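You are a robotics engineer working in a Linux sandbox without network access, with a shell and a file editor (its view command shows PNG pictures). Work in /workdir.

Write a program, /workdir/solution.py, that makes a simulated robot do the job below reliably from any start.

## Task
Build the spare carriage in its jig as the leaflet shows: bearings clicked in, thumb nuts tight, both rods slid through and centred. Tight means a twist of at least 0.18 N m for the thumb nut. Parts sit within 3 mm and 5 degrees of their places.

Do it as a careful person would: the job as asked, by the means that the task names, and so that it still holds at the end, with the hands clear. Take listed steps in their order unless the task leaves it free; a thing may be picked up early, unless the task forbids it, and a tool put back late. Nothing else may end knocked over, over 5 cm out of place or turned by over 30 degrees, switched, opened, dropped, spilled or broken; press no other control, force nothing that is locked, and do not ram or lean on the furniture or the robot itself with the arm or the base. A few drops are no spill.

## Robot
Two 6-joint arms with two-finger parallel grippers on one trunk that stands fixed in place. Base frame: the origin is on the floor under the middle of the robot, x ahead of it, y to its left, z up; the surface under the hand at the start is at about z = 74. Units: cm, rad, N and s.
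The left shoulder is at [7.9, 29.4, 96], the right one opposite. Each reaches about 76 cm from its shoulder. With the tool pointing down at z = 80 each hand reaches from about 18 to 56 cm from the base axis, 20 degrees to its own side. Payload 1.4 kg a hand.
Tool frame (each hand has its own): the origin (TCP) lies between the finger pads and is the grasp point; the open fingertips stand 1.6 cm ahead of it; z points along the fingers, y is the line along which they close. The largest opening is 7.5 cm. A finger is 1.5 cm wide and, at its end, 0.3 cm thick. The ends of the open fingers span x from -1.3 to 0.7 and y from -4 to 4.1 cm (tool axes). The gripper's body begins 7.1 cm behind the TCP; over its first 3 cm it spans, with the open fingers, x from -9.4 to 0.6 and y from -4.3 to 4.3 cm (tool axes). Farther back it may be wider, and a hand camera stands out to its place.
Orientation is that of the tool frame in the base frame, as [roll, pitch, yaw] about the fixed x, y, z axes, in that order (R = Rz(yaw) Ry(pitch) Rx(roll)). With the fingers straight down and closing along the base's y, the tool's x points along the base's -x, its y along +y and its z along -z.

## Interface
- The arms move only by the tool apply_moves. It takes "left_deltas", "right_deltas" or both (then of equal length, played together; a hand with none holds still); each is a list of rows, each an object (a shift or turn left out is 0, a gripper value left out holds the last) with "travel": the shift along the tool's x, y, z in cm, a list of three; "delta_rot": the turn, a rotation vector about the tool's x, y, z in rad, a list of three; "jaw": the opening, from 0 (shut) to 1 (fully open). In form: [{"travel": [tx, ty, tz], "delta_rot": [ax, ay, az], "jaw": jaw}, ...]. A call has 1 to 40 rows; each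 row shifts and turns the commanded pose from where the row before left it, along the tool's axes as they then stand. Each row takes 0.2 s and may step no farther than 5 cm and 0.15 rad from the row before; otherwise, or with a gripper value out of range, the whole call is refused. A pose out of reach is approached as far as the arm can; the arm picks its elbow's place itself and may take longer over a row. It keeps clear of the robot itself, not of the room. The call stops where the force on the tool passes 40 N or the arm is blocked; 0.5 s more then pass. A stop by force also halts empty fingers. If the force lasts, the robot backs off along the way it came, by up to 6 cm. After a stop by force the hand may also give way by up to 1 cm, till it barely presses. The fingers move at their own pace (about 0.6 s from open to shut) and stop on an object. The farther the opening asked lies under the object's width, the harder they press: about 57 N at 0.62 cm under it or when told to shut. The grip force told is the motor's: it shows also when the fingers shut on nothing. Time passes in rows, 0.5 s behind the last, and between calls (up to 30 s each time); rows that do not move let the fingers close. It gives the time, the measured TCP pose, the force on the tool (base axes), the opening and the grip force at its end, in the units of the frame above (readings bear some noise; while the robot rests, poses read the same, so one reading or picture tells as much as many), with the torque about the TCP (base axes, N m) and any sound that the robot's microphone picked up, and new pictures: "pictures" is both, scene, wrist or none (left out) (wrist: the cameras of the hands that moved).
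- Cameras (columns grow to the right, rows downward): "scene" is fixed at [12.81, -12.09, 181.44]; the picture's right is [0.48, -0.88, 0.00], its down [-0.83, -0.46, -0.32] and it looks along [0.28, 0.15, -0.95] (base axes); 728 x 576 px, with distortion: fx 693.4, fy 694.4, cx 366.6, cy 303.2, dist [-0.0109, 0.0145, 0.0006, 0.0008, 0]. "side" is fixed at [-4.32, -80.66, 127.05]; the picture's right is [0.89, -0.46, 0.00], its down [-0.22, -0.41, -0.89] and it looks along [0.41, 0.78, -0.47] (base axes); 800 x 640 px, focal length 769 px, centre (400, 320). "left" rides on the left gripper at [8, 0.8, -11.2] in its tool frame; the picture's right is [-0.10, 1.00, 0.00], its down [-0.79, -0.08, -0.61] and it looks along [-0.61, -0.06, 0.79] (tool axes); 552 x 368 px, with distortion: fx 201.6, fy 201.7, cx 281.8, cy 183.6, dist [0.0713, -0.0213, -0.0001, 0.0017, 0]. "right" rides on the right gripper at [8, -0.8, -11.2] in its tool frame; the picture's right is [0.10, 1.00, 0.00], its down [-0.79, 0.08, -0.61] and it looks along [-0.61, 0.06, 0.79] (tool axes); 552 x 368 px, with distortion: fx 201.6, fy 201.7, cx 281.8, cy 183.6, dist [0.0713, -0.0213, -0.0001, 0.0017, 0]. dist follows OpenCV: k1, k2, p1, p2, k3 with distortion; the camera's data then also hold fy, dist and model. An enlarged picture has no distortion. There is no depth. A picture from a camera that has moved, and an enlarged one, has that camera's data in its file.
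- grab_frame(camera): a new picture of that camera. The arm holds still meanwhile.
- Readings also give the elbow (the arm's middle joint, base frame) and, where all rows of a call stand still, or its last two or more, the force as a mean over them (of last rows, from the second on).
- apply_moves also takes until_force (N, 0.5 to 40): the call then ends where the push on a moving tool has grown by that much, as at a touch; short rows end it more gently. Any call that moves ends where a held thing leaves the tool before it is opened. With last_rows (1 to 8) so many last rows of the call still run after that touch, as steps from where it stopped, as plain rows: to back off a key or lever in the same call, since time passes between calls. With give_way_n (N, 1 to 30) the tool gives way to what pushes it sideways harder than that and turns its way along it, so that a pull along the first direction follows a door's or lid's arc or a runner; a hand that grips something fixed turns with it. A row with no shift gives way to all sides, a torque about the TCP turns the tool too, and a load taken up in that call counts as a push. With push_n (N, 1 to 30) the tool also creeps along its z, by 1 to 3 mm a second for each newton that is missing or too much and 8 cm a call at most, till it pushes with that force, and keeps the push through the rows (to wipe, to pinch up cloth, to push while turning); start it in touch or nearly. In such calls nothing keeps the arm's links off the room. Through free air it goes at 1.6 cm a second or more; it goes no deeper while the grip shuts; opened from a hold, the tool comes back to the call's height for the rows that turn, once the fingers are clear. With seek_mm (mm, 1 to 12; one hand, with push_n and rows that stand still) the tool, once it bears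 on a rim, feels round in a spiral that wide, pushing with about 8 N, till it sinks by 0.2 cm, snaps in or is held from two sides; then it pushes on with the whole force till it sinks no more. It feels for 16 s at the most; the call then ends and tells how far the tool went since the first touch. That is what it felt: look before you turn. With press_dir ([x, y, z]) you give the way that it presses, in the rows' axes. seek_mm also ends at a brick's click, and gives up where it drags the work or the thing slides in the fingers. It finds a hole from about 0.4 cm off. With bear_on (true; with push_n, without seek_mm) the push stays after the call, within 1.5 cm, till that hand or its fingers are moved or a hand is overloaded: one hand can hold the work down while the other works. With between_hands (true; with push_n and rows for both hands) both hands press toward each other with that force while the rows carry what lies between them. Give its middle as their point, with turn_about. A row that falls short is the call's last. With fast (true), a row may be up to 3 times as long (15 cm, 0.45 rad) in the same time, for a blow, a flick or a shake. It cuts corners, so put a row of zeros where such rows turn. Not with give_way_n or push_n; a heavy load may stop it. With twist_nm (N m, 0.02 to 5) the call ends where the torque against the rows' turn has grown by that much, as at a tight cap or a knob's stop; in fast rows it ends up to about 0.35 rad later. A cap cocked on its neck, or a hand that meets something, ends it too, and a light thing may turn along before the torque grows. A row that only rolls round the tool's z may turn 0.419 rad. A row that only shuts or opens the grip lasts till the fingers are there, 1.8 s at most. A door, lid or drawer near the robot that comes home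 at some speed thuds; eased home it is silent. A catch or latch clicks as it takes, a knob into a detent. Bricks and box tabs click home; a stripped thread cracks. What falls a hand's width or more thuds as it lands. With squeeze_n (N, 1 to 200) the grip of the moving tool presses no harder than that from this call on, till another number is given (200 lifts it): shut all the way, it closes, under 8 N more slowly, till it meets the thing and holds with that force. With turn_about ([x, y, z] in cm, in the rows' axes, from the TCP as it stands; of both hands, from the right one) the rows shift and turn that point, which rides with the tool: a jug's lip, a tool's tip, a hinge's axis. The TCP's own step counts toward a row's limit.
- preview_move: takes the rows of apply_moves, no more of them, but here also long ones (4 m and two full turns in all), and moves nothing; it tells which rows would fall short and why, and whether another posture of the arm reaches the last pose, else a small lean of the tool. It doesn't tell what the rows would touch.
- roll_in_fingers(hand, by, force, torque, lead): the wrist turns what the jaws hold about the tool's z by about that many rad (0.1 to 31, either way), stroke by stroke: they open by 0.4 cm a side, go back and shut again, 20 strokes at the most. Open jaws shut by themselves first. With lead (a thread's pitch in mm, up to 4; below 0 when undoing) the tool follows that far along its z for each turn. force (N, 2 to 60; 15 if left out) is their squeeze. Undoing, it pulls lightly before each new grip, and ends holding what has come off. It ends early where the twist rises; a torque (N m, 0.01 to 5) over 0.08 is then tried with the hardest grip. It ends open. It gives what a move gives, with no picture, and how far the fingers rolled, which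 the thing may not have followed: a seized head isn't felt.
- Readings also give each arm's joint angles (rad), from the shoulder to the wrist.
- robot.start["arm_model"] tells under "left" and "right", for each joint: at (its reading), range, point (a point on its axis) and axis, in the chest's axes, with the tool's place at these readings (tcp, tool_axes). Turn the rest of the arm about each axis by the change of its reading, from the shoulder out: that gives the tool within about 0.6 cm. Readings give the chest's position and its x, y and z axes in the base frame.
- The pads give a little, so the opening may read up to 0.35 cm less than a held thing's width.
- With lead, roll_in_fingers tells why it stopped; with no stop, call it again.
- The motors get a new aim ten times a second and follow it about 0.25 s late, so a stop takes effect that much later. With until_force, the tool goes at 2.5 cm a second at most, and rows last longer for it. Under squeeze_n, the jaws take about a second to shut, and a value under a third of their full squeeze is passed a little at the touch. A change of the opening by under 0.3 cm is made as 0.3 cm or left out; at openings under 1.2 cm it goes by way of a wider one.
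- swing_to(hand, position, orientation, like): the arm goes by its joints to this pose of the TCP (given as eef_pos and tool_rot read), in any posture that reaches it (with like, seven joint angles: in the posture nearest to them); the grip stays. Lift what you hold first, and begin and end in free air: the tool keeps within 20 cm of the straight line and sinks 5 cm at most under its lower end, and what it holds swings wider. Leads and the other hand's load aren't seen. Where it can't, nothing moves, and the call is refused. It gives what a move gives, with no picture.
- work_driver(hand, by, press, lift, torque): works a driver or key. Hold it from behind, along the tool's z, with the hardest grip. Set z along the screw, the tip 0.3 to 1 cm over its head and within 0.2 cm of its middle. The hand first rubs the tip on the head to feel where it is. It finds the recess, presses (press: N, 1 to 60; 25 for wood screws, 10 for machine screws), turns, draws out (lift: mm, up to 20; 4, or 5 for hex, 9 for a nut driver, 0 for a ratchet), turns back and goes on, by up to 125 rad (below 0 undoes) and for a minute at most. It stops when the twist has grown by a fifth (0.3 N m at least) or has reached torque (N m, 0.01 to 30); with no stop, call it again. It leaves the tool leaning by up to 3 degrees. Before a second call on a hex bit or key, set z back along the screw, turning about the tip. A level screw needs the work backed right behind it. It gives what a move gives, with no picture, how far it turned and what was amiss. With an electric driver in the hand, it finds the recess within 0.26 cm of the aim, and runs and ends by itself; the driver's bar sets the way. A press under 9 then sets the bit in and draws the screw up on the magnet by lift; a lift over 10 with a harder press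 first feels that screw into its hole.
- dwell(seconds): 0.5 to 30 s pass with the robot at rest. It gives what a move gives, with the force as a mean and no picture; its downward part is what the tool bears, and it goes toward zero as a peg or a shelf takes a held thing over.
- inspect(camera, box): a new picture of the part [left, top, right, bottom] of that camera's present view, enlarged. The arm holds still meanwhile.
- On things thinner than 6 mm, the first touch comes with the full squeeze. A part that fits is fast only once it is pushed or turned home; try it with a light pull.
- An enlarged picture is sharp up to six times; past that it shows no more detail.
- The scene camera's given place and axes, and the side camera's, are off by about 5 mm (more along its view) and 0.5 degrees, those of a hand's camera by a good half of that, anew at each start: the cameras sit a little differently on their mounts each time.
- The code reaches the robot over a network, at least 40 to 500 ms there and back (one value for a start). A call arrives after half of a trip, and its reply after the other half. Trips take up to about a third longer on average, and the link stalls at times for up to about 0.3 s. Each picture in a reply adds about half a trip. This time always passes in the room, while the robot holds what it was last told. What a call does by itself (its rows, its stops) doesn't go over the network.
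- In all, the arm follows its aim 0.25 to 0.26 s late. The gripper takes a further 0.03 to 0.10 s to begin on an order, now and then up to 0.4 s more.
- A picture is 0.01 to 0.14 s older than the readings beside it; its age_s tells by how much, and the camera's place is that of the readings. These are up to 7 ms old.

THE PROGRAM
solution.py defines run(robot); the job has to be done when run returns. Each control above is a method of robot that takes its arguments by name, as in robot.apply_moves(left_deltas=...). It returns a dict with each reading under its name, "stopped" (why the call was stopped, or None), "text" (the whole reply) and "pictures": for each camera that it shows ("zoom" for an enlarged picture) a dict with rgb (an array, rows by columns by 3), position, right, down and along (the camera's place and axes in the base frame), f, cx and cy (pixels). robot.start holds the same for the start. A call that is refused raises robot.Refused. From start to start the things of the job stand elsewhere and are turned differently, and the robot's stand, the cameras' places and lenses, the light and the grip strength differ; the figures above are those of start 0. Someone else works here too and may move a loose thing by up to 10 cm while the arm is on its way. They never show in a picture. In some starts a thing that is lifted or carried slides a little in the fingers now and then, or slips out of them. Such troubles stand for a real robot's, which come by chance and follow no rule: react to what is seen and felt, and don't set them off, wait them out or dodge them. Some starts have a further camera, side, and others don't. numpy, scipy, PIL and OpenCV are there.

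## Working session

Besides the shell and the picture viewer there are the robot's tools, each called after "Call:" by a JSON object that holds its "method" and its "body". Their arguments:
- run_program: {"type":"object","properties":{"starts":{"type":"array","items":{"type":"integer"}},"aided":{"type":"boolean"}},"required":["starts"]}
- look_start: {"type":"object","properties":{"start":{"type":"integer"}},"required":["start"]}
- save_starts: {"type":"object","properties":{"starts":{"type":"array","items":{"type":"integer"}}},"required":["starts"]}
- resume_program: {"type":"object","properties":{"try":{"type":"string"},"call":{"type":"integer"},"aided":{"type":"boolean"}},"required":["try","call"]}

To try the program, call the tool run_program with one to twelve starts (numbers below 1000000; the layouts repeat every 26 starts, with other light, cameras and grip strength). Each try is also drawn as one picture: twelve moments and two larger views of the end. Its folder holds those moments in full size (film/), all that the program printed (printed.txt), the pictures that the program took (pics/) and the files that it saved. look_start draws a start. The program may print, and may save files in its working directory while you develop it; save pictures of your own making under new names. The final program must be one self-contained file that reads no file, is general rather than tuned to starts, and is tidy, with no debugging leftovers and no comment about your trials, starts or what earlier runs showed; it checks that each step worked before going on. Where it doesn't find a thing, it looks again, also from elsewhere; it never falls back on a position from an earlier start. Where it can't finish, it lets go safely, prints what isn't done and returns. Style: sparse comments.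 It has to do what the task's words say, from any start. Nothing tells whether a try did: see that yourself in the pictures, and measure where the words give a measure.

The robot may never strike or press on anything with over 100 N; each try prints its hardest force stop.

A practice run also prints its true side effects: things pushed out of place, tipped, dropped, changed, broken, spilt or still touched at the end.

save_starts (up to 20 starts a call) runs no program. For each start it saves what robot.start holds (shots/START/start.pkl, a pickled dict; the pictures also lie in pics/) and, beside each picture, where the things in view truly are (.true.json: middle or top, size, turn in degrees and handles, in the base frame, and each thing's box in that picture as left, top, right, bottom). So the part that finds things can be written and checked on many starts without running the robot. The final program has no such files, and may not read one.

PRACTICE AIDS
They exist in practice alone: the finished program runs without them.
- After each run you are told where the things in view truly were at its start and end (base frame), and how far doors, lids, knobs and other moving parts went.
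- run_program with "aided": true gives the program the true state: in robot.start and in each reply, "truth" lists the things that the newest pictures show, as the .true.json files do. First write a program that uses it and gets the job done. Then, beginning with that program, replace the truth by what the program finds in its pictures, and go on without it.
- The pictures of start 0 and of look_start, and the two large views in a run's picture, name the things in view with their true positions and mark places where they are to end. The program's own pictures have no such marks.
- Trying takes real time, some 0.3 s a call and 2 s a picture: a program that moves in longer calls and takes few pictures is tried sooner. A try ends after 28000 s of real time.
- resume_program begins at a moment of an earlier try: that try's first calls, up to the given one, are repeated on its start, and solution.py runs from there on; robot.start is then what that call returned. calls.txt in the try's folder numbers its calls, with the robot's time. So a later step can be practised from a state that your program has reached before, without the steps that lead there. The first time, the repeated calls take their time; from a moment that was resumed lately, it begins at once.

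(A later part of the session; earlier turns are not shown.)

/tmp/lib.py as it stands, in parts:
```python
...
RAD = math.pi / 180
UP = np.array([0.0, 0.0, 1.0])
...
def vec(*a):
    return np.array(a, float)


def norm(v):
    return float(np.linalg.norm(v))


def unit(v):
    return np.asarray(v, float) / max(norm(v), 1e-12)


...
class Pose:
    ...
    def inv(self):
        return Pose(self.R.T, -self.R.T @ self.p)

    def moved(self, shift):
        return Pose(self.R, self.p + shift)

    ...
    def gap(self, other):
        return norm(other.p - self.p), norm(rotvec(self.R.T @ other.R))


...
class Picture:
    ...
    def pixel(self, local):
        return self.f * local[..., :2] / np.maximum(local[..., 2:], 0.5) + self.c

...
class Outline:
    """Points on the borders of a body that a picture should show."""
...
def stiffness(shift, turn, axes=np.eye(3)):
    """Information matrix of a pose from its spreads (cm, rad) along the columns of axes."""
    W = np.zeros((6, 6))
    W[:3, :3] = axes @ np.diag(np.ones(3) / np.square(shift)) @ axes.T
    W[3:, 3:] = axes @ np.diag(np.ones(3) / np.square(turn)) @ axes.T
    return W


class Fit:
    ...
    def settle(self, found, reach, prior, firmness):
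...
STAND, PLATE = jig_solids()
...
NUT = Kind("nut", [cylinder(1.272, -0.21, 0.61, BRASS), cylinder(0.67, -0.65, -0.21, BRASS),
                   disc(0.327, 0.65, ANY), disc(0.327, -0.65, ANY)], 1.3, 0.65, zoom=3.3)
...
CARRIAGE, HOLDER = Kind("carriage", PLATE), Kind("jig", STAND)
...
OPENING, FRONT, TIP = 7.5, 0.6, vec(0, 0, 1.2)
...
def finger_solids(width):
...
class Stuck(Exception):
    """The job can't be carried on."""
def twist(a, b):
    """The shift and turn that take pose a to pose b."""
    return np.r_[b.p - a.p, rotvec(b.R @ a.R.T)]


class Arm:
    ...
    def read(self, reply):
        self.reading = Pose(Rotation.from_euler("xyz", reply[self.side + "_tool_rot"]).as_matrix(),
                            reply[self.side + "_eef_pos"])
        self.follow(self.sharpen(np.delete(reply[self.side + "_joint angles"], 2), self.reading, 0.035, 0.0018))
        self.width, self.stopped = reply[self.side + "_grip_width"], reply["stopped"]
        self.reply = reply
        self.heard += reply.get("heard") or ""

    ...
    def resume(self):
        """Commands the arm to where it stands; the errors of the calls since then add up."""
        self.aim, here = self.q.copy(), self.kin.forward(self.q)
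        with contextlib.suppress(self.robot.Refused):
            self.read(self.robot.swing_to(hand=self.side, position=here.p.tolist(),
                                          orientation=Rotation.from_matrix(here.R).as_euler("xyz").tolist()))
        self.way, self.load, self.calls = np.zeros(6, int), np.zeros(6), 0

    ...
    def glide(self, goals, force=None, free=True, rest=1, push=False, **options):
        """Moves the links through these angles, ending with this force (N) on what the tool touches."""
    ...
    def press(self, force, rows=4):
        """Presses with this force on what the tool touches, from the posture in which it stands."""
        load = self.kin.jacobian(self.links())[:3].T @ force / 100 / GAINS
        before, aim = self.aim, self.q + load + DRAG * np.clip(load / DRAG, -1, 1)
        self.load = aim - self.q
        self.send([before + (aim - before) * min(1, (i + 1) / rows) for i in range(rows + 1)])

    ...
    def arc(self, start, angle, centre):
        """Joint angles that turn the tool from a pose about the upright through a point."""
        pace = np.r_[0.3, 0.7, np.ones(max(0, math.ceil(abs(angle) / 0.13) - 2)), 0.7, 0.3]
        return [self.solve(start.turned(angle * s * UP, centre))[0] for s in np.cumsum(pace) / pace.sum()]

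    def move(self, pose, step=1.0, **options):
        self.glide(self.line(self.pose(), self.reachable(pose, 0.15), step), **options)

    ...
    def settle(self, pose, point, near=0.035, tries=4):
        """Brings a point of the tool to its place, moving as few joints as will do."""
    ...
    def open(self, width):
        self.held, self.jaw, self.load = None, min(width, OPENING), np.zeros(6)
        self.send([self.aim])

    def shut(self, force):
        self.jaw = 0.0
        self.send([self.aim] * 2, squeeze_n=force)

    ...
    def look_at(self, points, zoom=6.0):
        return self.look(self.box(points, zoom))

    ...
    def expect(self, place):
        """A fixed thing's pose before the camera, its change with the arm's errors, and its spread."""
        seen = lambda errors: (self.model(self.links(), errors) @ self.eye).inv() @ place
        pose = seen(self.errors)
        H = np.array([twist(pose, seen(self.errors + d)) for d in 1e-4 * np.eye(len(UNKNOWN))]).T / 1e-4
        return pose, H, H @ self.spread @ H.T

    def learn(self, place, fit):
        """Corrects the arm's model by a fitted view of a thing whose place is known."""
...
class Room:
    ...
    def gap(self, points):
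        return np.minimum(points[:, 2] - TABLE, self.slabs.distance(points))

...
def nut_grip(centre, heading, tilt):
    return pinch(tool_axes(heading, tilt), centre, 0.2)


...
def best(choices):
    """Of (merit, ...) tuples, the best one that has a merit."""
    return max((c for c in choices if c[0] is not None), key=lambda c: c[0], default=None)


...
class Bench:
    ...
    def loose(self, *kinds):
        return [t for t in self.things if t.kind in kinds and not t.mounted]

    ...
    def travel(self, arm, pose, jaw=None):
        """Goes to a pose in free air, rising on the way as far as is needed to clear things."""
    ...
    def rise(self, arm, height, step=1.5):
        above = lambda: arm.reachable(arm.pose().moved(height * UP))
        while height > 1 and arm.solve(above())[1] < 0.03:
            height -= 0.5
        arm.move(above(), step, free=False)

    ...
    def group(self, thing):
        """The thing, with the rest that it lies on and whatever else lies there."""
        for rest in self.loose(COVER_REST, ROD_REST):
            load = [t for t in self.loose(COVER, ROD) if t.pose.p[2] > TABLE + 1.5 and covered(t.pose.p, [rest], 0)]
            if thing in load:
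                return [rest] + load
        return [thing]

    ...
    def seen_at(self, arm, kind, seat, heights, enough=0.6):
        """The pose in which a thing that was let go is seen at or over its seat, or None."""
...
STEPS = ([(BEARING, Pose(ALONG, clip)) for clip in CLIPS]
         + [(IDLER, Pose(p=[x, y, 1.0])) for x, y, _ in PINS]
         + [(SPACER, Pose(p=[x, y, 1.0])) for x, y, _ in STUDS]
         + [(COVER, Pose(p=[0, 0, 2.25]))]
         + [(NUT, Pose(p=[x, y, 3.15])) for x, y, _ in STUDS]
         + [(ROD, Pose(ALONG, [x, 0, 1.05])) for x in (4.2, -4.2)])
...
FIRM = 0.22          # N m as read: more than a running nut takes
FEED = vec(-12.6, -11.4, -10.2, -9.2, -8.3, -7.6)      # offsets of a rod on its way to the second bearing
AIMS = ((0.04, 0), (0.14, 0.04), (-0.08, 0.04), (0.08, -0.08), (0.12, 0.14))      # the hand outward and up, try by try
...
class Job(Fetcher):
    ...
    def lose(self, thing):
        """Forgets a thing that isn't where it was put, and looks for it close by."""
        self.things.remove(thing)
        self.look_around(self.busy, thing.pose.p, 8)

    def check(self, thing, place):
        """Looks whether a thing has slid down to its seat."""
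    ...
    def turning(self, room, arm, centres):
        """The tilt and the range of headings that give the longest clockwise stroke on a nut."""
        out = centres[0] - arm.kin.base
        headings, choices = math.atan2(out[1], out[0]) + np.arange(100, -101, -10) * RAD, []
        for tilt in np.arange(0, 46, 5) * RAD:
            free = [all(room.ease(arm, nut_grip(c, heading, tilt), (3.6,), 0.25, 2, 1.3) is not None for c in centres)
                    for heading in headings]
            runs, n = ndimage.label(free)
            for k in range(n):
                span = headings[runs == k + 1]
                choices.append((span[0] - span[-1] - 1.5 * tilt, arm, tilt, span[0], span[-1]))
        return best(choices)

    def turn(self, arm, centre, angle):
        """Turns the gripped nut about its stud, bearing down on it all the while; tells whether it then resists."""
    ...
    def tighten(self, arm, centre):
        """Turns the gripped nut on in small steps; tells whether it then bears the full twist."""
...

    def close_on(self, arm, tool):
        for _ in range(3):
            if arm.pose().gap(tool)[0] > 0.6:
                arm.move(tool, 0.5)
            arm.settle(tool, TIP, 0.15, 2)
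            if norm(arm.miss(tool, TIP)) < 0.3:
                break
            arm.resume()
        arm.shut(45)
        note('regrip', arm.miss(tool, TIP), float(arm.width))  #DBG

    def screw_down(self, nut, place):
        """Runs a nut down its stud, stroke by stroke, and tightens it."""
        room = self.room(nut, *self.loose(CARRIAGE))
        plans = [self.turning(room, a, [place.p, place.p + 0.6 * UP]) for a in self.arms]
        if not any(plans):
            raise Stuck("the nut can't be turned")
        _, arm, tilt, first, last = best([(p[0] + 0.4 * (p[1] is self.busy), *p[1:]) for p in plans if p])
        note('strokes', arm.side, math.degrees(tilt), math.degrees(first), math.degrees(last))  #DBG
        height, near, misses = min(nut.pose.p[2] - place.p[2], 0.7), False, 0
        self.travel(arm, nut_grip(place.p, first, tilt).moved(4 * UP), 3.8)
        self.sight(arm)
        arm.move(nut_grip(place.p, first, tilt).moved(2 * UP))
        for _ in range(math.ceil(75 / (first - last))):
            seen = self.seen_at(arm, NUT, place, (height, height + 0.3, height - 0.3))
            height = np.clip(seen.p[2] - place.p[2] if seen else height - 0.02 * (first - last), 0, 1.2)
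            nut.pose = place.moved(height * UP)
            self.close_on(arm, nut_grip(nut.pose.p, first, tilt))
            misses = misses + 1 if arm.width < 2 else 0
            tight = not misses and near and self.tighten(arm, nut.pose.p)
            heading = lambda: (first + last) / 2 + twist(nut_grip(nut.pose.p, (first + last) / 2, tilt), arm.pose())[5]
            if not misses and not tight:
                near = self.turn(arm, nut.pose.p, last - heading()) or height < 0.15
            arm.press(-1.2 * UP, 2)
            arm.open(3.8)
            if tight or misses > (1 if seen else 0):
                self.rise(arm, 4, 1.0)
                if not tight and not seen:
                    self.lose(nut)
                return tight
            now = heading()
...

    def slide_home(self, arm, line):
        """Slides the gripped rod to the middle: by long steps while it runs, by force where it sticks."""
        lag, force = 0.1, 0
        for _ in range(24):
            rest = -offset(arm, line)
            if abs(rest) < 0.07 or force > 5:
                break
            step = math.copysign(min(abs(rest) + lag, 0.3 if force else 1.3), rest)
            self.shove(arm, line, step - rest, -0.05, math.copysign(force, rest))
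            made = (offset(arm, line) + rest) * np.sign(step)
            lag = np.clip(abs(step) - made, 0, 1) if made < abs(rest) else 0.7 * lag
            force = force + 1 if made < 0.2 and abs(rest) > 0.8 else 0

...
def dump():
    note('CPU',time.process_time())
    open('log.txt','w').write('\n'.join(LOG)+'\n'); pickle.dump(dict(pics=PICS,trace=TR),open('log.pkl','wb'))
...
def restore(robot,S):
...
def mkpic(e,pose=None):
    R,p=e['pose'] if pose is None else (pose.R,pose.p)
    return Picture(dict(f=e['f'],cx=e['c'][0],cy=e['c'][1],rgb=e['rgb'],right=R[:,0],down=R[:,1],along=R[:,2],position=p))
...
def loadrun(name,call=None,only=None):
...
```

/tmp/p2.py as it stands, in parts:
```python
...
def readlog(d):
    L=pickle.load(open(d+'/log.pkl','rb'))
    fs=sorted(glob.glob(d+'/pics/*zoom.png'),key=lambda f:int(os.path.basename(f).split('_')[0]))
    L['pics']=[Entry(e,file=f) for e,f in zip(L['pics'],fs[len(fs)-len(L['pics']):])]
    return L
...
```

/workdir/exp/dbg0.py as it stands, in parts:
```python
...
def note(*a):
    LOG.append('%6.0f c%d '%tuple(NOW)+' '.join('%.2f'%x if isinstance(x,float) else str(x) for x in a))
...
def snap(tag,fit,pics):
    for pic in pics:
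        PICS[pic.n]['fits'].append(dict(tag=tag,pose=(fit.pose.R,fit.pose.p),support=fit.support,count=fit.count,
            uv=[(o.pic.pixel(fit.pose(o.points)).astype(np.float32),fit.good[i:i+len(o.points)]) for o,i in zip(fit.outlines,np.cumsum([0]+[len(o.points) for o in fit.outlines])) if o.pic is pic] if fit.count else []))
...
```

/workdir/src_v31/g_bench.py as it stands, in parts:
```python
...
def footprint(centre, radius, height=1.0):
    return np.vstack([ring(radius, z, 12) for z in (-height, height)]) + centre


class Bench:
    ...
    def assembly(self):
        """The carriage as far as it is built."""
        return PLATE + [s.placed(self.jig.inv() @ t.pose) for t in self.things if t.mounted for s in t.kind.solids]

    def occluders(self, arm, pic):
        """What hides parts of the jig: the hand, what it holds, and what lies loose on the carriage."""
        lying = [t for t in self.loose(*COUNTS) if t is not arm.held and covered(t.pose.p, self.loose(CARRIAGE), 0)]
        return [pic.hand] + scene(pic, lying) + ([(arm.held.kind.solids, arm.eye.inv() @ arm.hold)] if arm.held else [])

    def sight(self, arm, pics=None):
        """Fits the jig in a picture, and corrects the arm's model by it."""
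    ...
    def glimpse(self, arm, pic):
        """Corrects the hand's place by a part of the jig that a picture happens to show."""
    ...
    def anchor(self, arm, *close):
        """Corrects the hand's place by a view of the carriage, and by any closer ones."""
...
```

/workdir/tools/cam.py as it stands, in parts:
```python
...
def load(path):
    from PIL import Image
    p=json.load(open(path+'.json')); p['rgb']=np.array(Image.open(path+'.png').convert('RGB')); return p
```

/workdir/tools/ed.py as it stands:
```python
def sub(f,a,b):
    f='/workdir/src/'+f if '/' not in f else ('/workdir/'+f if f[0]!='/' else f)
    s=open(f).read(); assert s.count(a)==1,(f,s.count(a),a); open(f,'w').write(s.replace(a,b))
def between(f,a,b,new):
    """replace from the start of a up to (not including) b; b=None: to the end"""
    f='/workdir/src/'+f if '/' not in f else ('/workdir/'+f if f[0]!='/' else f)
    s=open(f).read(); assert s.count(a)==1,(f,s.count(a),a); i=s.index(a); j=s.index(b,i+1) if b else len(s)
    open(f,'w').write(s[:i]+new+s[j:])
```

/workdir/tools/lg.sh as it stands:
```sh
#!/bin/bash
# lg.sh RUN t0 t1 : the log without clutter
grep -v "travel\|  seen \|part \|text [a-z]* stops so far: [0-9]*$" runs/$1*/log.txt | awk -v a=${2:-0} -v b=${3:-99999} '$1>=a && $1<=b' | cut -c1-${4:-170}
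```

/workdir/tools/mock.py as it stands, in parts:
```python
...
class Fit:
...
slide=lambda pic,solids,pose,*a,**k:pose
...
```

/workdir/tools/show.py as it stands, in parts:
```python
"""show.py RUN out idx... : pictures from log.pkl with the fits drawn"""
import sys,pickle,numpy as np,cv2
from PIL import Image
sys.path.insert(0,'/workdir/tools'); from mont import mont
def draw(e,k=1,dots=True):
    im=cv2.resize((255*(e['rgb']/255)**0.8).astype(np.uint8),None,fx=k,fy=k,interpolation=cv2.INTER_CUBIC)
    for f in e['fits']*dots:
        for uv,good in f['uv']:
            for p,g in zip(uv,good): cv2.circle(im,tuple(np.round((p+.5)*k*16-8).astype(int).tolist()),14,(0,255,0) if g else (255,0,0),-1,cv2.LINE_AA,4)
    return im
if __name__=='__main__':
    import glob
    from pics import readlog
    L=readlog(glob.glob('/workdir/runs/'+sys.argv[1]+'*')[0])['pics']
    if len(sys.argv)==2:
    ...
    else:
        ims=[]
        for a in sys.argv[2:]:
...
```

```bash
cd /workdir && python3 - <<'EOF'
import sys; sys.path.insert(0,'/workdir/tools')
from ed import *
between('src/g_bench.py','    def sight(self, arm, pics=None):','    def glimpse(self','''    def sight(self, arm):
        """Fits the jig in a picture, and corrects the arm's model by it."""
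        pic = arm.look_at(self.jig(footprint(-UP, 11)))
        pose, _, spread = arm.expect(self.jig)
        doubt, solids, others = math.sqrt(max(np.linalg.eigvalsh(spread[:2, :2]))), STAND + self.assembly(), self.occluders(arm, pic)
        for slack in (0.6, 1.2, 2.4):
            span = int(np.clip(pic.f / max(pose.p[2], 5) * (2.5 * doubt + slack), 12, 120))
            start = slide(pic, solids, pose, others, span, turns=np.arange(-2, 3) * 0.035 if max(doubt, slack) > 1 else (0.0,))
            firm = np.linalg.inv(4 * spread + np.linalg.inv(stiffness(slack / 1.2, slack / 40)))
            fit = Fit([pic], solids, start, firm, others, prior=pose, reaches=(10, 7, 4, 2.5))
            note('sight', arm.side, 'doubt', doubt, 'sup', fit.support, fit.count, twist(pose, fit.pose) * [1, 1, 1, 57, 57, 57]); snap('sight', fit, [pic])  #DBG
            if fit.support >= 0.6 and fit.count >= 100:
                arm.learn(self.jig, fit)
                arm.anchor(self.jig, fit.pose)
                return True
        return False

''')
EOF
cat tools/ed.py; grep -n "sight(" src/*.py exp/dbg0.py tools/mock.py | grep -v "self.sight(arm)$"; sed -n '/def sight/,/def glimpse/p' src/g_bench.py | tail -8
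grep -h "seen at nut\|regrip" runs/03[01]_*/log.txt | grep "seen at nut" | sed 's/.*\] [0-9]* \[//; s/\]//' | awk '{m=sqrt($1*$1+$2*$2); h[int(m*10)]++} END {for(k=0;k<10;k++) print k/10, h[k]+0}'
grep -h "regrip" runs/03[01]_*/log.txt | sed 's/.*\[//; s/\]//' | awk '{m=sqrt($1*$1+$2*$2+$3*$3); h[int(m*10)]++} END {for(k=0;k<13;k++) print k/10, h[k]+0}'
```

```text
def sub(f,a,b):
    f='/workdir/src/'+f if '/' not in f else ('/workdir/'+f if f[0]!='/' else f)
    s=open(f).read(); assert s.count(a)==1,(f,s.count(a),a); open(f,'w').write(s.replace(a,b))
def between(f,a,b,new):
    """replace from the start of a up to (not including) b; b=None: to the end"""
    f='/workdir/src/'+f if '/' not in f else ('/workdir/'+f if f[0]!='/' else f)
    s=open(f).read(); assert s.count(a)==1,(f,s.count(a),a); i=s.index(a); j=s.index(b,i+1) if b else len(s)
    open(f,'w').write(s[:i]+new+s[j:])
src/g_bench.py:117:    def sight(self, arm):
src/i_job.py:247:            self.sight(self.busy)
            note('sight', arm.side, 'doubt', doubt, 'sup', fit.support, fit.count, twist(pose, fit.pose) * [1, 1, 1, 57, 57, 57]); snap('sight', fit, [pic])  #DBG
            if fit.support >= 0.6 and fit.count >= 100:
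                arm.learn(self.jig, fit)
                arm.anchor(self.jig, fit.pose)
                return True
        return False

    def glimpse(self, arm, pic):
0 94
0.1 343
0.2 289
0.3 25
0.4 0
0.5 0
0.6 0
0.7 0
0.8 0
0.9 0
0 271
0.1 370
0.2 82
0.3 12
0.4 6
0.5 4
0.6 3
0.7 0
0.8 0
0.9 0
1 1
1.1 0
1.2 1
```

```bash
cd /workdir && python3 - <<'EOF'
import sys; sys.path.insert(0,'/workdir/tools')
from ed import *
between('i_job.py','    def close_on(self','    def slide_home','''    def close_on(self, arm, tool):
        """Grips the nut; where a finger comes to stand on it, lifts the hand and lines it up anew."""
        drag = arm.drag.copy()
        for _ in range(3):
            if arm.pose().gap(tool)[0] > 0.6:
                arm.move(tool, 0.5)
            arm.settle(tool, TIP, 0.15, 2)
            miss = arm.miss(tool, TIP)
            if norm(miss) < 0.3:
                break
            arm.resume()
            if miss[2] < -0.5:
                note('stands on the nut', miss)  #DBG
                arm.drag = drag.copy()
                arm.move(tool.moved(1.8 * UP), 0.5, free=False)
                self.sight(arm)
                arm.settle(tool.moved(1.6 * UP), TIP, 0.12, 3)
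        arm.shut(45)
        note('regrip', arm.miss(tool, TIP), float(arm.width))  #DBG

    def screw_down(self, nut, place):
        """Runs a nut down its stud, stroke by stroke, and tightens it."""
        room = self.room(nut, *self.loose(CARRIAGE))
        plans = [self.turning(room, a, [place.p, place.p + 0.6 * UP]) for a in self.arms]
        if not any(plans):
            raise Stuck("the nut can't be turned")
        _, arm, tilt, first, last = best([(p[0] + 0.4 * (p[1] is self.busy), *p[1:]) for p in plans if p])
        note('strokes', arm.side, math.degrees(tilt), math.degrees(first), math.degrees(last))  #DBG
        height, near, misses = np.clip(nut.pose.p[2] - place.p[2], 0, 0.7), False, 0
        find = lambda: self.seen_at(arm, NUT, place, (height, height + 0.3, height - 0.3))
        heading = lambda: (first + last) / 2 + twist(nut_grip(nut.pose.p, (first + last) / 2, tilt), arm.pose())[5]
        self.travel(arm, nut_grip(place.p, first, tilt).moved(4 * UP), NUT_JAW)
        self.sight(arm)
        arm.move(nut_grip(place.p, first, tilt).moved(2 * UP))
        for _ in range(math.ceil(75 / (first - last))):
            seen, across = find() or self.sight(arm) and find(), arm.pose().R[:, 1]
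            if seen:
                arm.trim = arm.trim.moved((place.p - seen.p) @ across * across)
            height = np.clip(seen.p[2] - place.p[2] if seen else height - 0.02 * (first - last), 0, 1.2)
            nut.pose = place.moved(height * UP)
            self.close_on(arm, nut_grip(nut.pose.p, first, tilt))
            misses = misses + 1 if arm.width < 2 else 0
            tight = not misses and near and self.tighten(arm, nut.pose.p)
            if not misses and not tight:
                near = self.turn(arm, nut.pose.p, last - heading()) or height < 0.15
            arm.press(-1.2 * UP, 2)
            arm.open(NUT_JAW)
            if tight or misses > (1 if seen else 0):
                self.rise(arm, 4, 1.0)
                if not tight and not self.check(nut, place, 1.3):
                    self.lose(nut)
                return tight
            now = heading()
            arm.glide(arm.arc(nut_grip(nut.pose.p, now, tilt), first - now, nut.pose.p))
        raise Stuck("a nut does not get tight")

''')
sub('i_job.py',"""                if not tight and not self.check(nut, place, 1.3):
                    self.lose(nut)
""","""                if not tight:
                    self.check(nut, place)
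""")
sub('i_job.py',"(3.6,), 0.25, 2, 1.3)","(NUT_JAW - 0.2,), 0.25, 2, 1.3)")
sub('i_job.py',"FEED = vec(","NUT_JAW = 4.6        # cm between the fingers on their way back round a nut\nFEED = vec(")
EOF
./mk.sh exp/full1.py; cat > /tmp/s2.py <<'EOF'
exec(open('/tmp/lib.py').read())
import glob,re
for d in sorted(glob.glob('/workdir/runs/031_*')+glob.glob('/workdir/runs/030_*'))[::2]:
    log=open(d+'/log.txt').read()
    S=pickle.load(open(d+'/states.pkl','rb'))
    out=[]
    for m in list(re.finditer(r'c(\d+) strokes (.*)',log))[:2]:
        c=int(m.group(1))
        if c not in S: continue
        job,extra=restore(None,S[c]); nut=extra['thing']
        place=min((job.jig@p for k,p in STEPS if k is NUT),key=lambda p:norm(p.p-nut.pose.p))
        room=job.room(nut,*job.loose(CARRIAGE))
        plans=[job.turning(room,a,[place.p,place.p+0.6*UP]) for a in job.arms]
        _,arm,tilt,first,last=best([(p[0]+0.4*(p[1] is job.busy),*p[1:]) for p in plans if p])
        out.append((m.group(2),'%s %.0f %.0f %.0f'%(arm.side,tilt/RAD,first/RAD,last/RAD)))
    print(d[-5:],out)
EOF
python3 /tmp/s2.py
```

```text
t9361 [('right 45.00 80.25 -39.75', 'right 45 80 -40'), ('right 35.00 80.33 -59.67', 'right 35 80 -60')]
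t9369 [('left 45.00 34.01 -75.99', 'left 45 34 -76'), ('right 45.00 85.98 -24.02', 'right 45 86 -24')]
t9371 [('left 45.00 21.23 -88.77', 'left 45 21 -89'), ('right 40.00 81.90 -48.10', 'right 40 82 -48')]
t9374 [('right 40.00 75.04 -24.96', 'right 40 75 -25'), ('right 30.00 75.65 -44.35', 'right 30 76 -44')]
t9379 [('left 0.00 76.21 -123.79', 'left 0 76 -124'), ('left 20.00 46.35 -113.65', 'left 20 46 -114')]
t9382 [('left 20.00 58.15 -101.85', 'left 20 58 -102'), ('left 35.00 29.04 -90.96', 'left 35 29 -91')]
10400 [('right 10.00 130.26 -69.74', 'right 10 130 -70'), ('right 10.00 130.26 -69.74', 'right 10 130 -70')]
10403 [('left 35.00 26.64 -93.36', 'left 35 27 -93'), ('right 20.00 102.44 -47.56', 'right 20 102 -48')]
10405 [('right 20.00 100.03 -39.97', 'right 20 100 -40'), ('right 5.00 120.40 -79.60', 'right 5 120 -80')]
10408 [('left 5.00 71.32 -128.68', 'left 5 71 -129'), ('right 5.00 132.58 -67.42', 'right 5 133 -67')]
10412 [('left 40.00 24.78 -85.22', 'left 40 25 -85'), ('right 30.00 92.00 -38.00', 'right 30 92 -38')]
10419 [('left 0.00 76.22 -123.78', 'left 0 76 -124'), ('left 20.00 46.36 -113.64', 'left 20 46 -114')]
```

```bash
cd /workdir && for d in runs/031_*; do echo $d $(stat -c '%y' $d/log.txt | cut -c12-19) $(stat -c '%y' $d/film.png | cut -c12-19) $(ls $d/pics | wc -l) $(ls -tr $d/pics | head -1 | xargs -I{} stat -c '%y' $d/pics/{} | cut -c12-19); done; nproc; grep "seen at idler" runs/031_start10418/log.txt | cut -c1-120; grep -h "seen at nut" runs/03[01]_*/log.txt | sed 's/.*nut \[//; s/\].*//' | awk '{m=$1; if($2>m)m=$2; if($3>m)m=$3; if(m<=0.6) n++} END {print n, NR}'; head -5 runs/031_start10418/calls.txt | cut -c1-300; ls runs/031_start10418 runs/031_start10418/pics | head -20
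```

```text
runs/031_start10400 07:08:23 00:00:00 860 00:00:00
runs/031_start10402 06:42:48 00:00:00 470 00:00:00
runs/031_start10403 06:48:44 00:00:00 462 00:00:00
runs/031_start10404 06:41:58 00:00:00 460 00:00:00
runs/031_start10405 06:51:59 00:00:00 558 00:00:00
runs/031_start10407 06:41:43 00:00:00 450 00:00:00
runs/031_start10408 06:42:06 00:00:00 466 00:00:00
runs/031_start10410 06:52:01 00:00:00 504 00:00:00
runs/031_start10412 06:47:30 00:00:00 630 00:00:00
runs/031_start10418 06:45:41 00:00:00 478 00:00:00
runs/031_start10419 06:38:28 00:00:00 418 00:00:00
runs/031_start10423 06:53:01 00:00:00 458 00:00:00
2
   465 c322 seen at idler [0.83 0.09 0.18] 177 [ 0.02 -0.02  0.03 -0.16 -0.03 -0.71]
   511 c353 seen at idler [0.9  0.91 0.36] 230 [ 0.01  0.01 -0.05  0.04 -0.18 -0.47]
   612 c411 seen at idler [0.9 0.9 0.3] 233 [ 0.03  0.01 -0.04  0.12 -0.4  -0.23]
   656 c440 seen at idler [0.87 0.12 0.33] 248 [ 0.01  0.02 -0.01 -0.08 -0.38  0.24]
17 751
1 0.8 s swing_to
2 1.8 s swing_to
3 1.9 s inspect
4 2.1 s inspect
5 3.1 s swing_to
runs/031_start10418:
calls.txt
film
film.png
log.pkl
log.txt
pics
printed.txt
solution.py
states.pkl

runs/031_start10418/pics:
000_left.json
000_left.png
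000_right.json
000_right.png
000_scene.json
000_scene.png
000_side.json
000_side.png
```

```bash
cd /workdir && for s in 10400 10402 10405 10418 10423; do echo == $s; grep "NOT DONE\|SETBACK\|SURPRISE" runs/031_start$s/log.txt | cut -c1-140 | head -8; done; tools/lg.sh 031_start10400 120 205 150 | head -60
```

```text
== 10400
   201 c139 NOT DONE bearing
   718 c542 NOT DONE bearing
  1360 c940 SETBACK stopped in row 1 (right hand): the held thing left the tool; the commanded pose is now the measured one
  1421 c975 NOT DONE nut
  1956 c1320 SETBACK the nut slipped out
  1998 c1348 SETBACK the nut slipped out
  2411 c1606 NOT DONE nut
== 10402
    51 c31 SURPRISE [0 1 2 3 4 5] [0.001, -0.041, 0.072, -0.047, -0.002, -0.002] [0.84 0.96 0.52 1.39 1.58 0.02]
   844 c528 SETBACK the nut slipped out
== 10405
   116 c59 SURPRISE [0 1 2 3 4 5] [0.001, 0.071, -0.057, 0.041, 0.013, -0.009] [ 0.2   1.38  0.46  0.79  0.67 -1.11]
   118 c61 SURPRISE [1 2 4] [0.039, -0.063, 0.024] [ 0.19  1.39  0.5   0.76  0.66 -1.11]
   121 c64 SETBACK stopped in row 2 (right hand): the force on the tool passed its limit at 40 N (the readings are from after the stop); the
== 10418
   358 c240 NOT DONE bearing
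== 10423
   186 c108 SETBACK the bearing slipped out
   120 c68 sight right doubt 0.13 sup 0.96 570 [ 0.32 -0.21 -0.17  0.39 -0.07 -0.09]
   120 c69 held bearing 0.94 114 1 [ 0.03 -0.   -0.08  0.1  -0.84  0.08] w 2.30
   122 c71 held bearing 0.91 122 1 [ 0.04 -0.03 -0.05 -0.13  4.19 -0.05] w 2.30
   122 c72 register [0.86] 854 [-0.06  0.08 -0.03  0.07 -0.28  0.12]
   122 c72 line up [-0.02  0.05 -1.69]
   131 c79 on clip [ 0.01  0.01 -0.06]
   134 c81 CHECKPOINT let go call 81
   134 c82 seen at bearing [0.79 0.77] 132 [-0.02  0.01  0.12 -0.03  0.62  0.72]
   134 c82 click right 25.00 54.19
   136 c84 sight right doubt 0.07 sup 0.93 546 [ 0.3  -0.16 -0.24  0.07 -0.1  -0.04]
   144 c91 press 6  [0.34 0.17 1.08] [2.0, 3.1, 7.0] [-0.01  0.04  0.03  0.01 -0.    0.  ]
   147 c94 seen at bearing [0.7  0.74] 150 [-0.06  0.05  0.11 -0.02 -0.06  0.76]
   147 c95 seen at bearing [0.7  0.67] 145 [-0.03  0.06  0.11 -0.32  0.19  0.45]
   147 c95 click right 50.00 54.19
   152 c97 sight right doubt 0.07 sup 0.93 487 [ 0.32 -0.26 -0.39 -0.03 -0.56 -0.  ]
   159 c103 press 6  [1.13 0.67 1.83] [-1.1, 0.6, 6.2] [-0.01  0.04  0.02  0.07 -0.02  0.  ]
   162 c106 seen at bearing [0.64 0.75] 159 [ 0.11  0.11  0.11  0.89 -0.14  1.46]
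   162 c107 seen at bearing [0.7  0.69] 122 [-0.06  0.11  0.15  1.05 -0.29  1.8 ]
   162 c107 click right 30.00 54.19
   165 c109 sight right doubt 0.05 sup 0.94 451 [-0.14 -0.11 -0.11 -0.08 -0.18 -0.08]
   173 c115 press 6  [0.65 0.32 1.21] [-3.1, -1.9, 6.0] [-0.    0.05  0.02  0.03  0.    0.  ]
   176 c118 seen at bearing [0.79 0.51] 177 [-0.05  0.03  0.07  0.04  0.11  0.24]
   176 c119 seen at bearing [0.81 0.55] 176 [-0.03  0.05  0.06  0.12  0.58  0.29]
   176 c119 click right 25.00 54.19
   180 c122 sight right doubt 0.05 sup 0.94 546 [ 0.2  -0.04 -0.16  0.22 -0.01 -0.17]
   185 c126 press 6  [0.69 0.27 1.33] [-2.0, 1.2, 5.9] [-0.01  0.04  0.02  0.01 -0.01  0.  ]
   188 c129 seen at bearing [0.86 0.87] 155 [ 0.02  0.05  0.17  0.31 -0.18  0.38]
   188 c130 seen at bearing [0.72 0.88] 151 [0.05 0.07 0.19 0.44 0.54 0.51]
   188 c130 click right 50.00 54.19
   193 c132 sight right doubt 0.06 sup 0.96 498 [ 0.26 -0.22 -0.27 -0.04 -0.46 -0.01]
   198 c136 press 6  [1.13 0.76 1.82] [0.5, 0.7, 5.7] [-0.    0.04  0.02  0.07 -0.03  0.  ]
   201 c139 seen at bearing [0.67 0.74] 157 [ 0.14  0.06  0.16  0.69 -0.15  0.64]
   201 c139 NOT DONE bearing
   201 c139 plan bearing [51.51 -7.08 77.54] [-0.    1.    0.01] right margin 1.00 merit 2.27 z [ 0.34  0.   -0.94] y [-0.  1.  0.]
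```

```bash
cd /workdir && grep "click\|press \|NOT DONE\|on clip" runs/031_start10400/log.txt | awk '$1>200 && $1<760' | cut -c1-110 | grep -v "press 1[46]  \|press 18  "| head -70; for d in runs/03[01]_*; do echo -n "$(grep -c ' click ' $d/log.txt) "; done; python3 tools/show.py 031_start10400 | awk '$2<4 || ($2>130 && $2<165)'
```

```text
   201 c139 NOT DONE bearing
   271 c194 on clip [-0.3  -0.17 -1.2 ]
   285 c206 on clip [-0.27 -0.09 -1.35]
   304 c226 on clip [-0.61 -0.13 -1.8 ]
   320 c236 click right 25.00 54.19
   331 c244 press 6  [0.96 0.35 1.36] [1.3, 1.7, 6.9] [-0.01  0.04  0.02  0.01 -0.    0.  ]
   334 c248 click right 15.00 54.19
   343 c254 press 6  [0.61 0.28 1.02] [-5.4, -2.0, 6.5] [-0.    0.05  0.02  0.01  0.    0.  ]
   346 c258 click right 30.00 54.19
   355 c263 press 6  [0.83 0.5  1.25] [0.1, 0.7, 6.0] [-0.01  0.05  0.02  0.01 -0.01  0.  ]
   358 c267 click right 25.00 54.19
   366 c273 press 6  [0.82 0.38 1.32] [0.0, 0.2, 6.2] [-0.    0.04  0.02  0.01 -0.    0.  ]
   369 c277 click right 15.00 54.19
   381 c286 press 6  [0.26 0.08 0.85] [4.0, 2.3, 7.4] [ 0.    0.05  0.03  0.01  0.   -0.  ]
   383 c288 press 16 snap [0.5  0.2  1.45] [3.7, 1.9, 22.1] [-0.    0.13  0.05  0.01 -0.   -0.  ]
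   486 c369 on clip [ 0.01 -0.06 -0.08]
   489 c372 click right 10.00 51.53
   500 c381 press 6  [0.92 0.34 1.38] [-0.4, -0.7, 4.8] [-0.    0.04  0.01 -0.   -0.    0.  ]
   503 c385 click right 35.00 51.53
   511 c391 press 6  [0.84 0.31 1.37] [1.4, 0.8, 6.0] [-0.    0.03  0.03  0.04 -0.01  0.  ]
   514 c395 click right 10.00 51.53
   525 c403 press 6  [0.41 0.3  0.87] [3.1, 1.6, 7.1] [ 0.    0.04  0.03  0.    0.   -0.  ]
   528 c405 press 16 snap [0.59 0.36 1.12] [-2.9, 0.2, 19.9] [-0.01  0.12  0.07  0.   -0.   -0.  ]
   576 c436 on clip [-0.03 -0.03 -0.09]
   580 c439 click right 5.00 47.40
   587 c445 press 6  [0.92 0.5  1.1 ] [-1.3, -0.4, 5.3] [ 0.    0.04  0.02 -0.    0.    0.  ]
   590 c449 click right 30.00 47.40
   600 c456 press 6  [1.26 0.9  1.92] [-0.1, 0.7, 2.8] [-0.01  0.02  0.01  0.02 -0.01  0.  ]
   603 c460 click right 5.00 47.40
   611 c465 press 6 snap [0.34 0.24 0.91] [2.6, 2.9, 8.0] [-0.    0.04  0.03 -0.   -0.    0.  ]
   649 c490 on clip [-0.    0.02 -0.16]
   652 c493 click right 5.00 44.32
   669 c500 press 6  [1.14 0.47 1.41] [0.3, -0.6, 4.5] [ 0.    0.03  0.01 -0.    0.    0.  ]
   672 c504 click right 30.00 44.32
   680 c509 press 6  [1.35 0.69 1.46] [0.0, -0.4, 2.3] [-0.    0.03  0.01  0.02 -0.01  0.  ]
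   683 c513 click right 5.00 44.32
   692 c519 press 6  [0.97 0.43 1.1 ] [-0.2, -0.3, 5.8] [-0.    0.04  0.02 -0.    0.    0.  ]
   694 c523 click right 5.00 44.32
   704 c530 press 6  [1.31 0.5  1.32] [0.5, 0.7, 5.6] [-0.    0.03  0.01 -0.    0.    0.  ]
   707 c534 click right 30.00 44.32
   715 c539 press 6  [0.89 0.53 1.41] [0.1, 0.9, 4.2] [-0.    0.02  0.02  0.02 -0.01  0.  ]
   718 c542 NOT DONE bearing
   744 c568 on clip [-0.09 -0.08 -0.01]
   747 c571 click right 5.00 44.32
   755 c577 press 6  [1.28 0.5  1.34] [2.2, 0.4, 4.9] [0.   0.03 0.01 0.   0.01 0.  ]
   758 c581 click right 30.00 44.32
5 4 5 4 6 4 4 9 3 4 3 3 24 4 4 4 4 4 4 4 4 4 4 4 0 0 right 466 None []
33 134 right 1215 None [('seated', 0.79)]
34 136 right 256 None [('sight', 0.93)]
35 147 right 1215 None [('seated', 0.7)]
36 147 right 1215 None [('seated', 0.7)]
37 152 right 211 None [('sight', 0.93)]
38 162 right 1216 None [('seated', 0.75)]
39 162 right 1216 None [('seated', 0.7)]
```

```bash
cd /workdir && cat > /tmp/s3.py <<'EOF'
exec(open('/tmp/lib.py').read())
import glob
np.set_printoptions(precision=2,suppress=True,linewidth=200)
from PIL import Image
ims=[]
for d in sorted(glob.glob('/workdir/runs/031_*')):
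    S=pickle.load(open(d+'/states.pkl','rb'))
    job,extra=restore(None,S[min(S)])
    print(d[-5:],[twist(a.mount,a.eye)*[1,1,1,57,57,57] for a in job.arms])
job,pics,L=loadrun('031_start10400',None,only=[0,1,34,35])
for i in (0,1,34,35):
    pic=pics[i]; arm=job.right if pic.side=='right' else job.left
    im=np.ascontiguousarray(pic.e['rgb']).copy()
    o=Outline(pic,finger_solids(pic.e['width']),arm.eye.inv(),[],4.0)
    for uv in pic.pixel(arm.eye.inv()(o.points)): cv2.circle(im,tuple(np.round(uv).astype(int).tolist()),1,(255,0,0),-1)
    ims.append(im)
Image.fromarray(np.vstack([np.hstack(ims[:2]),np.hstack(ims[2:])])).save('/tmp/o.png')
EOF
python3 /tmp/s3.py
```

```text
10400 [array([ 0.  , -0.01, -0.  ,  0.03,  0.02, -0.03]), array([-0.14,  0.04,  0.25,  0.03, -0.18,  0.01])]
10402 [array([ 0.34,  0.25, -0.06, -0.12, -0.02,  0.13]), array([-0.04, -0.02, -0.01,  0.12,  0.01, -0.01])]
10403 [array([ 0.12, -0.23, -0.18, -0.22, -0.01,  0.15]), array([-0.07,  0.08,  0.16,  0.12, -0.07, -0.04])]
10404 [array([-0.12,  0.22,  0.1 , -0.13, -0.07,  0.08]), array([ 0.13,  0.1 , -0.13,  0.11, -0.01, -0.11])]
10405 [array([-0.38, -0.23,  0.03, -0.25,  0.03,  0.16]), array([-0.18,  0.07,  0.39, -0.01,  0.02,  0.01])]
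10407 [array([ 0.3 , -0.26, -0.26,  0.16, -0.04, -0.06]), array([-0.28, -0.39,  0.41,  0.16,  0.09, -0.02])]
10408 [array([-0.54,  0.09,  0.46,  0.13, -0.13, -0.02]), array([-0.16,  0.02,  0.09, -0.1 ,  0.05,  0.15])]
10410 [array([-0.37,  0.32,  0.09, -0.29, -0.02,  0.22]), array([-0.05, -0.13,  0.56,  0.  ,  0.01,  0.02])]
10412 [array([ 0.2 , -0.09, -0.37, -0.04, -0.06,  0.05]), array([-0.18,  0.13,  0.38,  0.03, -0.09,  0.01])]
10418 [array([-0.11,  0.09, -0.28, -0.  ,  0.04, -0.  ]), array([ 0.05,  0.11, -0.08, -0.05, -0.05, -0.  ])]
10419 [array([-0.24,  0.08,  0.25, -0.05,  0.07,  0.  ]), array([ 0.35, -0.06, -0.46,  0.09, -0.02, -0.07])]
10423 [array([ 0.04,  0.14, -0.05, -0.27, -0.07,  0.09]), array([ 0.31, -0.02, -0.19,  0.21, -0.04, -0.11])]
```

View /tmp/o.png

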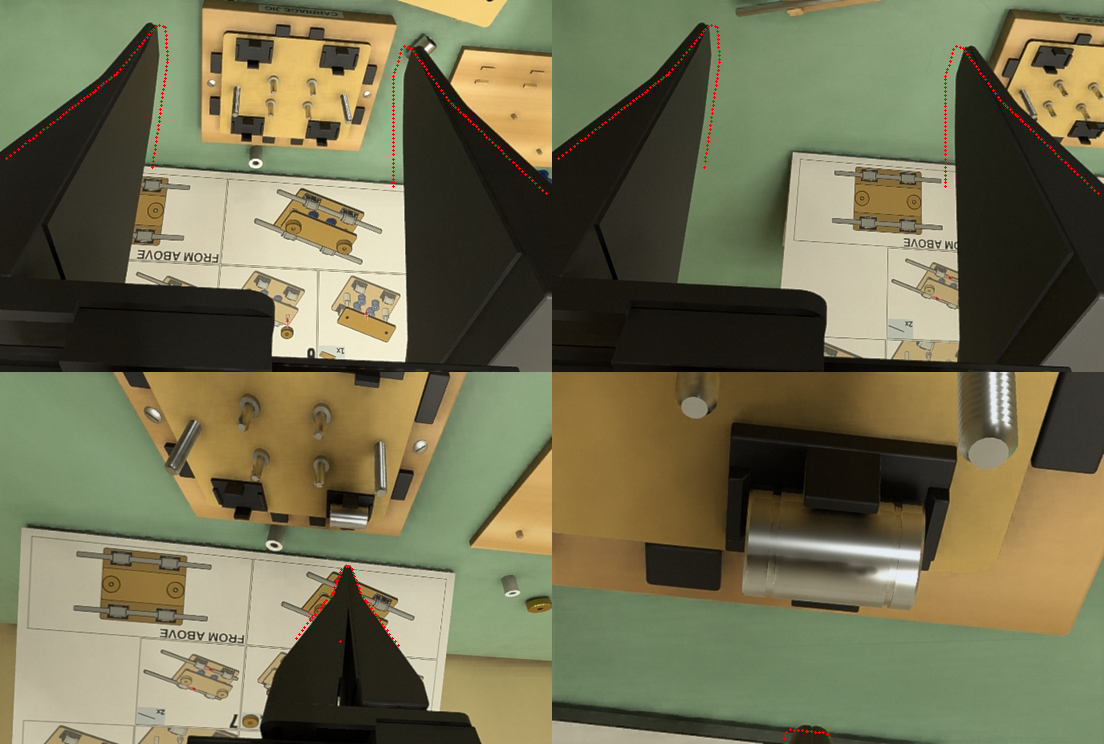

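```bash
cd /workdir && cat > /tmp/s4.py <<'EOF'
exec(open('/tmp/lib.py').read())
import glob,sys
sys.path.insert(0,'/workdir/tools'); from pics import readlog
np.set_printoptions(precision=2,suppress=True,linewidth=200)
out=[]
for d in sorted(glob.glob('/workdir/runs/031_*')+glob.glob('/workdir/runs/030_*')+glob.glob('/workdir/runs/02[67]_*')):
    try: L=readlog(d)
    except Exception as e: print(d,e); continue
    for e in L['pics'][:4]:
        if e['t']<12 and e['width']>7 and not e['fits']:
            out.append((d[-9:],e))
pickle.dump(out,open('/tmp/fingers.pkl','wb')); print(len(out))
EOF
time python3 /tmp/s4.py; grep -n "^class Fit" -A62 src/b_vision.py
```

```text
97
228:class Fit:
229-    """Fits a body's pose (camera axes) to the edges in pictures taken from one place."""
230-
231-    def __init__(self, pics, solids, pose, firmness, others=(), reaches=(10, 5, 2.5), prior=None, spacing=4.0):
232-        prior = prior or pose
233-        self.pose, self.support, self.count, self.information = pose, 0.0, 0, firmness
234-        for reach in reaches:
235-            self.outlines = [o for o in (Outline(p, solids, self.pose, others, spacing) for p in pics) if len(o.points)]
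236-            if not self.outlines:
237-                self.support, self.count = 0.0, 0
238-                return
239-            for _ in range(2):
240-                self.settle([o.search(self.pose, reach) for o in self.outlines], reach, prior, firmness)
241-
242-    def settle(self, found, reach, prior, firmness):
243-        trust = np.concatenate([t for _, t in found])
244-        self.count = len(trust)
245-        for scale in np.geomspace(reach, max(1.0, reach / 2.5), 4):
246-            rows, misses = [], []
247-            for o, (target, _) in zip(self.outlines, found):
248-                X = self.pose(o.points)
249-                g = o.pic.f / X[:, 2:] * np.c_[o.normals, -np.sum(o.normals * X[:, :2], 1) / X[:, 2]]
250-                rows.append(np.c_[g, np.cross(X - self.pose.p, g)])
251-                misses.append(np.sum((target - o.pic.pixel(X)) * o.normals, 1))
252-            J, self.miss = np.vstack(rows), np.concatenate(misses)
253-            self.weight = trust / (1 + (self.miss / scale) ** 2) ** 2
254-            w = self.weight / (0.25 * scale ** 2 * (1 + self.count / 40))
255-            self.information = J.T @ (J * w[:, None]) + firmness
256-            pull = np.r_[prior.p - self.pose.p, rotvec(prior.R @ self.pose.R.T)]
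257-            d = np.linalg.solve(self.information, J.T @ (w * self.miss) + firmness @ pull)
258-            self.pose = Pose(rot(d[3:]) @ self.pose.R, self.pose.p + d[:3])
259-        self.good = (np.abs(self.miss) < 1.3) & (trust > 0.2)
260-        self.support = float(self.good.mean())
261-
262-
263-def slide(pic, solids, pose, others, span, turns=(0.0,), full=40):
264-    """Coarse search: turns the camera, by up to span pixels, till the body's outline lies on edges."""
265-    k = max(1, int(round(span / 24)))
266-    image = cv2.resize(pic.smooth(0.8 * k), None, fx=1 / k, fy=1 / k, interpolation=cv2.INTER_AREA)
267-    gx, gy = (cv2.Sobel(image, cv2.CV_32F, dx, 1 - dx, scale=0.25) for dx in (1, 0))
268-    m = int(span / k) + 1
269-    pad = lambda g: np.pad(g, ((3 * m, 3 * m), (3 * m, 3 * m), (0, 0)))
270-    gx, gy = pad(gx), pad(gy)
271-    o = Outline(pic, solids, pose, others, 5.0, clear=1.0, margin=-span)
272-    if len(o.points) < 8:
273-        return pose
274-    o.keep(np.linspace(0, len(o.points) - 1, min(len(o.points), 220)).astype(int))
275-    expected = CONTRAST[o.inner, o.outer].astype(float)
276-    best, middle = (-1.0, pose), unit(pose(o.points).mean(0))
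277-    d = np.arange(-m, m + 1)
278-    nearness = np.exp(-0.25 * (d[:, None] ** 2 + d ** 2) / m ** 2)
279-    for turn in turns:
280-        turned = pose.turned(turn * middle, np.zeros(3))
281-        at = np.round((pic.pixel(turned(o.points)) + 0.5) / k - 0.5).astype(int) + 3 * m
282-        at = np.clip(at, m, np.array(gx.shape[1::-1]) - m - 1)
283-        total = np.zeros((2 * m + 1, 2 * m + 1))
284-        for (u, v), n, e in zip(at, o.normals, expected):
285-            window = np.s_[v - m:v + m + 1, u - m:u + m + 1]
286-            g = n[0] * gx[window] + n[1] * gy[window]
287-            total += np.minimum(np.maximum(g @ e, 0) if e.any() else np.linalg.norm(g, axis=2), full)
288-        total = cv2.GaussianBlur(total, (0, 0), 0.8) * nearness
289-        v, u = np.unravel_index(total.argmax(), total.shape)
290-        if total[v, u] > best[0]:
real	0m1.572s
user	0m1.541s
sys	0m0.108s
```

```bash
cd /workdir && cat > /tmp/s5.py <<'EOF'
exec(open('/tmp/lib.py').read())
import time
np.set_printoptions(precision=2,suppress=True,linewidth=200)
out=pickle.load(open('/tmp/fingers.pkl','rb'))
T=0
for name,e in out:
    pic=mkpic(e); pic.tint=e['tint']; nominal=Pose(*e['eye']).inv(); solids=finger_solids(e['width'])
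    old=Fit([pic],solids,slide(pic,solids,nominal,(),25),stiffness(0.3,0.003),prior=nominal)
    t=time.time()
    fits=[Fit([pic],solids,slide(pic,solids,nominal.moved(d*unit(nominal.p)),(),35),stiffness(0.3,0.003),prior=nominal) for d in (0,-0.5,0.5,-1,1)]
    T+=time.time()-t
    f=max(fits,key=lambda f:f.support)
    if old.support<0.85 or norm(f.pose.p-old.pose.p)>0.03: print(name,e['side'],round(old.support,2),old.count,old.pose.p-nominal.p,np.array([f.support for f in fits]),f.pose.p-nominal.p)
print(T/len(out))
EOF
python3 /tmp/s5.py
```

```text
Traceback (most recent call last):
  File "/tmp/s5.py", line 4, in <module>
    out=pickle.load(open('/tmp/fingers.pkl','rb'))
AttributeError: Can't get attribute 'Entry' on <module 'pics' (namespace) from ['/workdir/pics']>
```

```bash
cd /workdir && sed -i "s#^import time#import time,sys; sys.path.insert(0,'/workdir/tools'); import pics as _p#" /tmp/s5.py && sed -i "1i import sys; sys.path.insert(0,'/workdir/tools'); import pics as _p" /tmp/s5.py && python3 /tmp/s5.py
```

```text
tart10400 right 0.47 173 [-0.31 -0.1   0.22] [0.47 0.98 0.47 0.98 0.47] [ 0.04  0.08 -1.11]
tart10400 right 0.51 177 [-0.17 -0.03 -0.3 ] [0.51 0.99 0.51 0.99 0.51] [ 0.04  0.08 -1.11]
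0.14551969164425566
```

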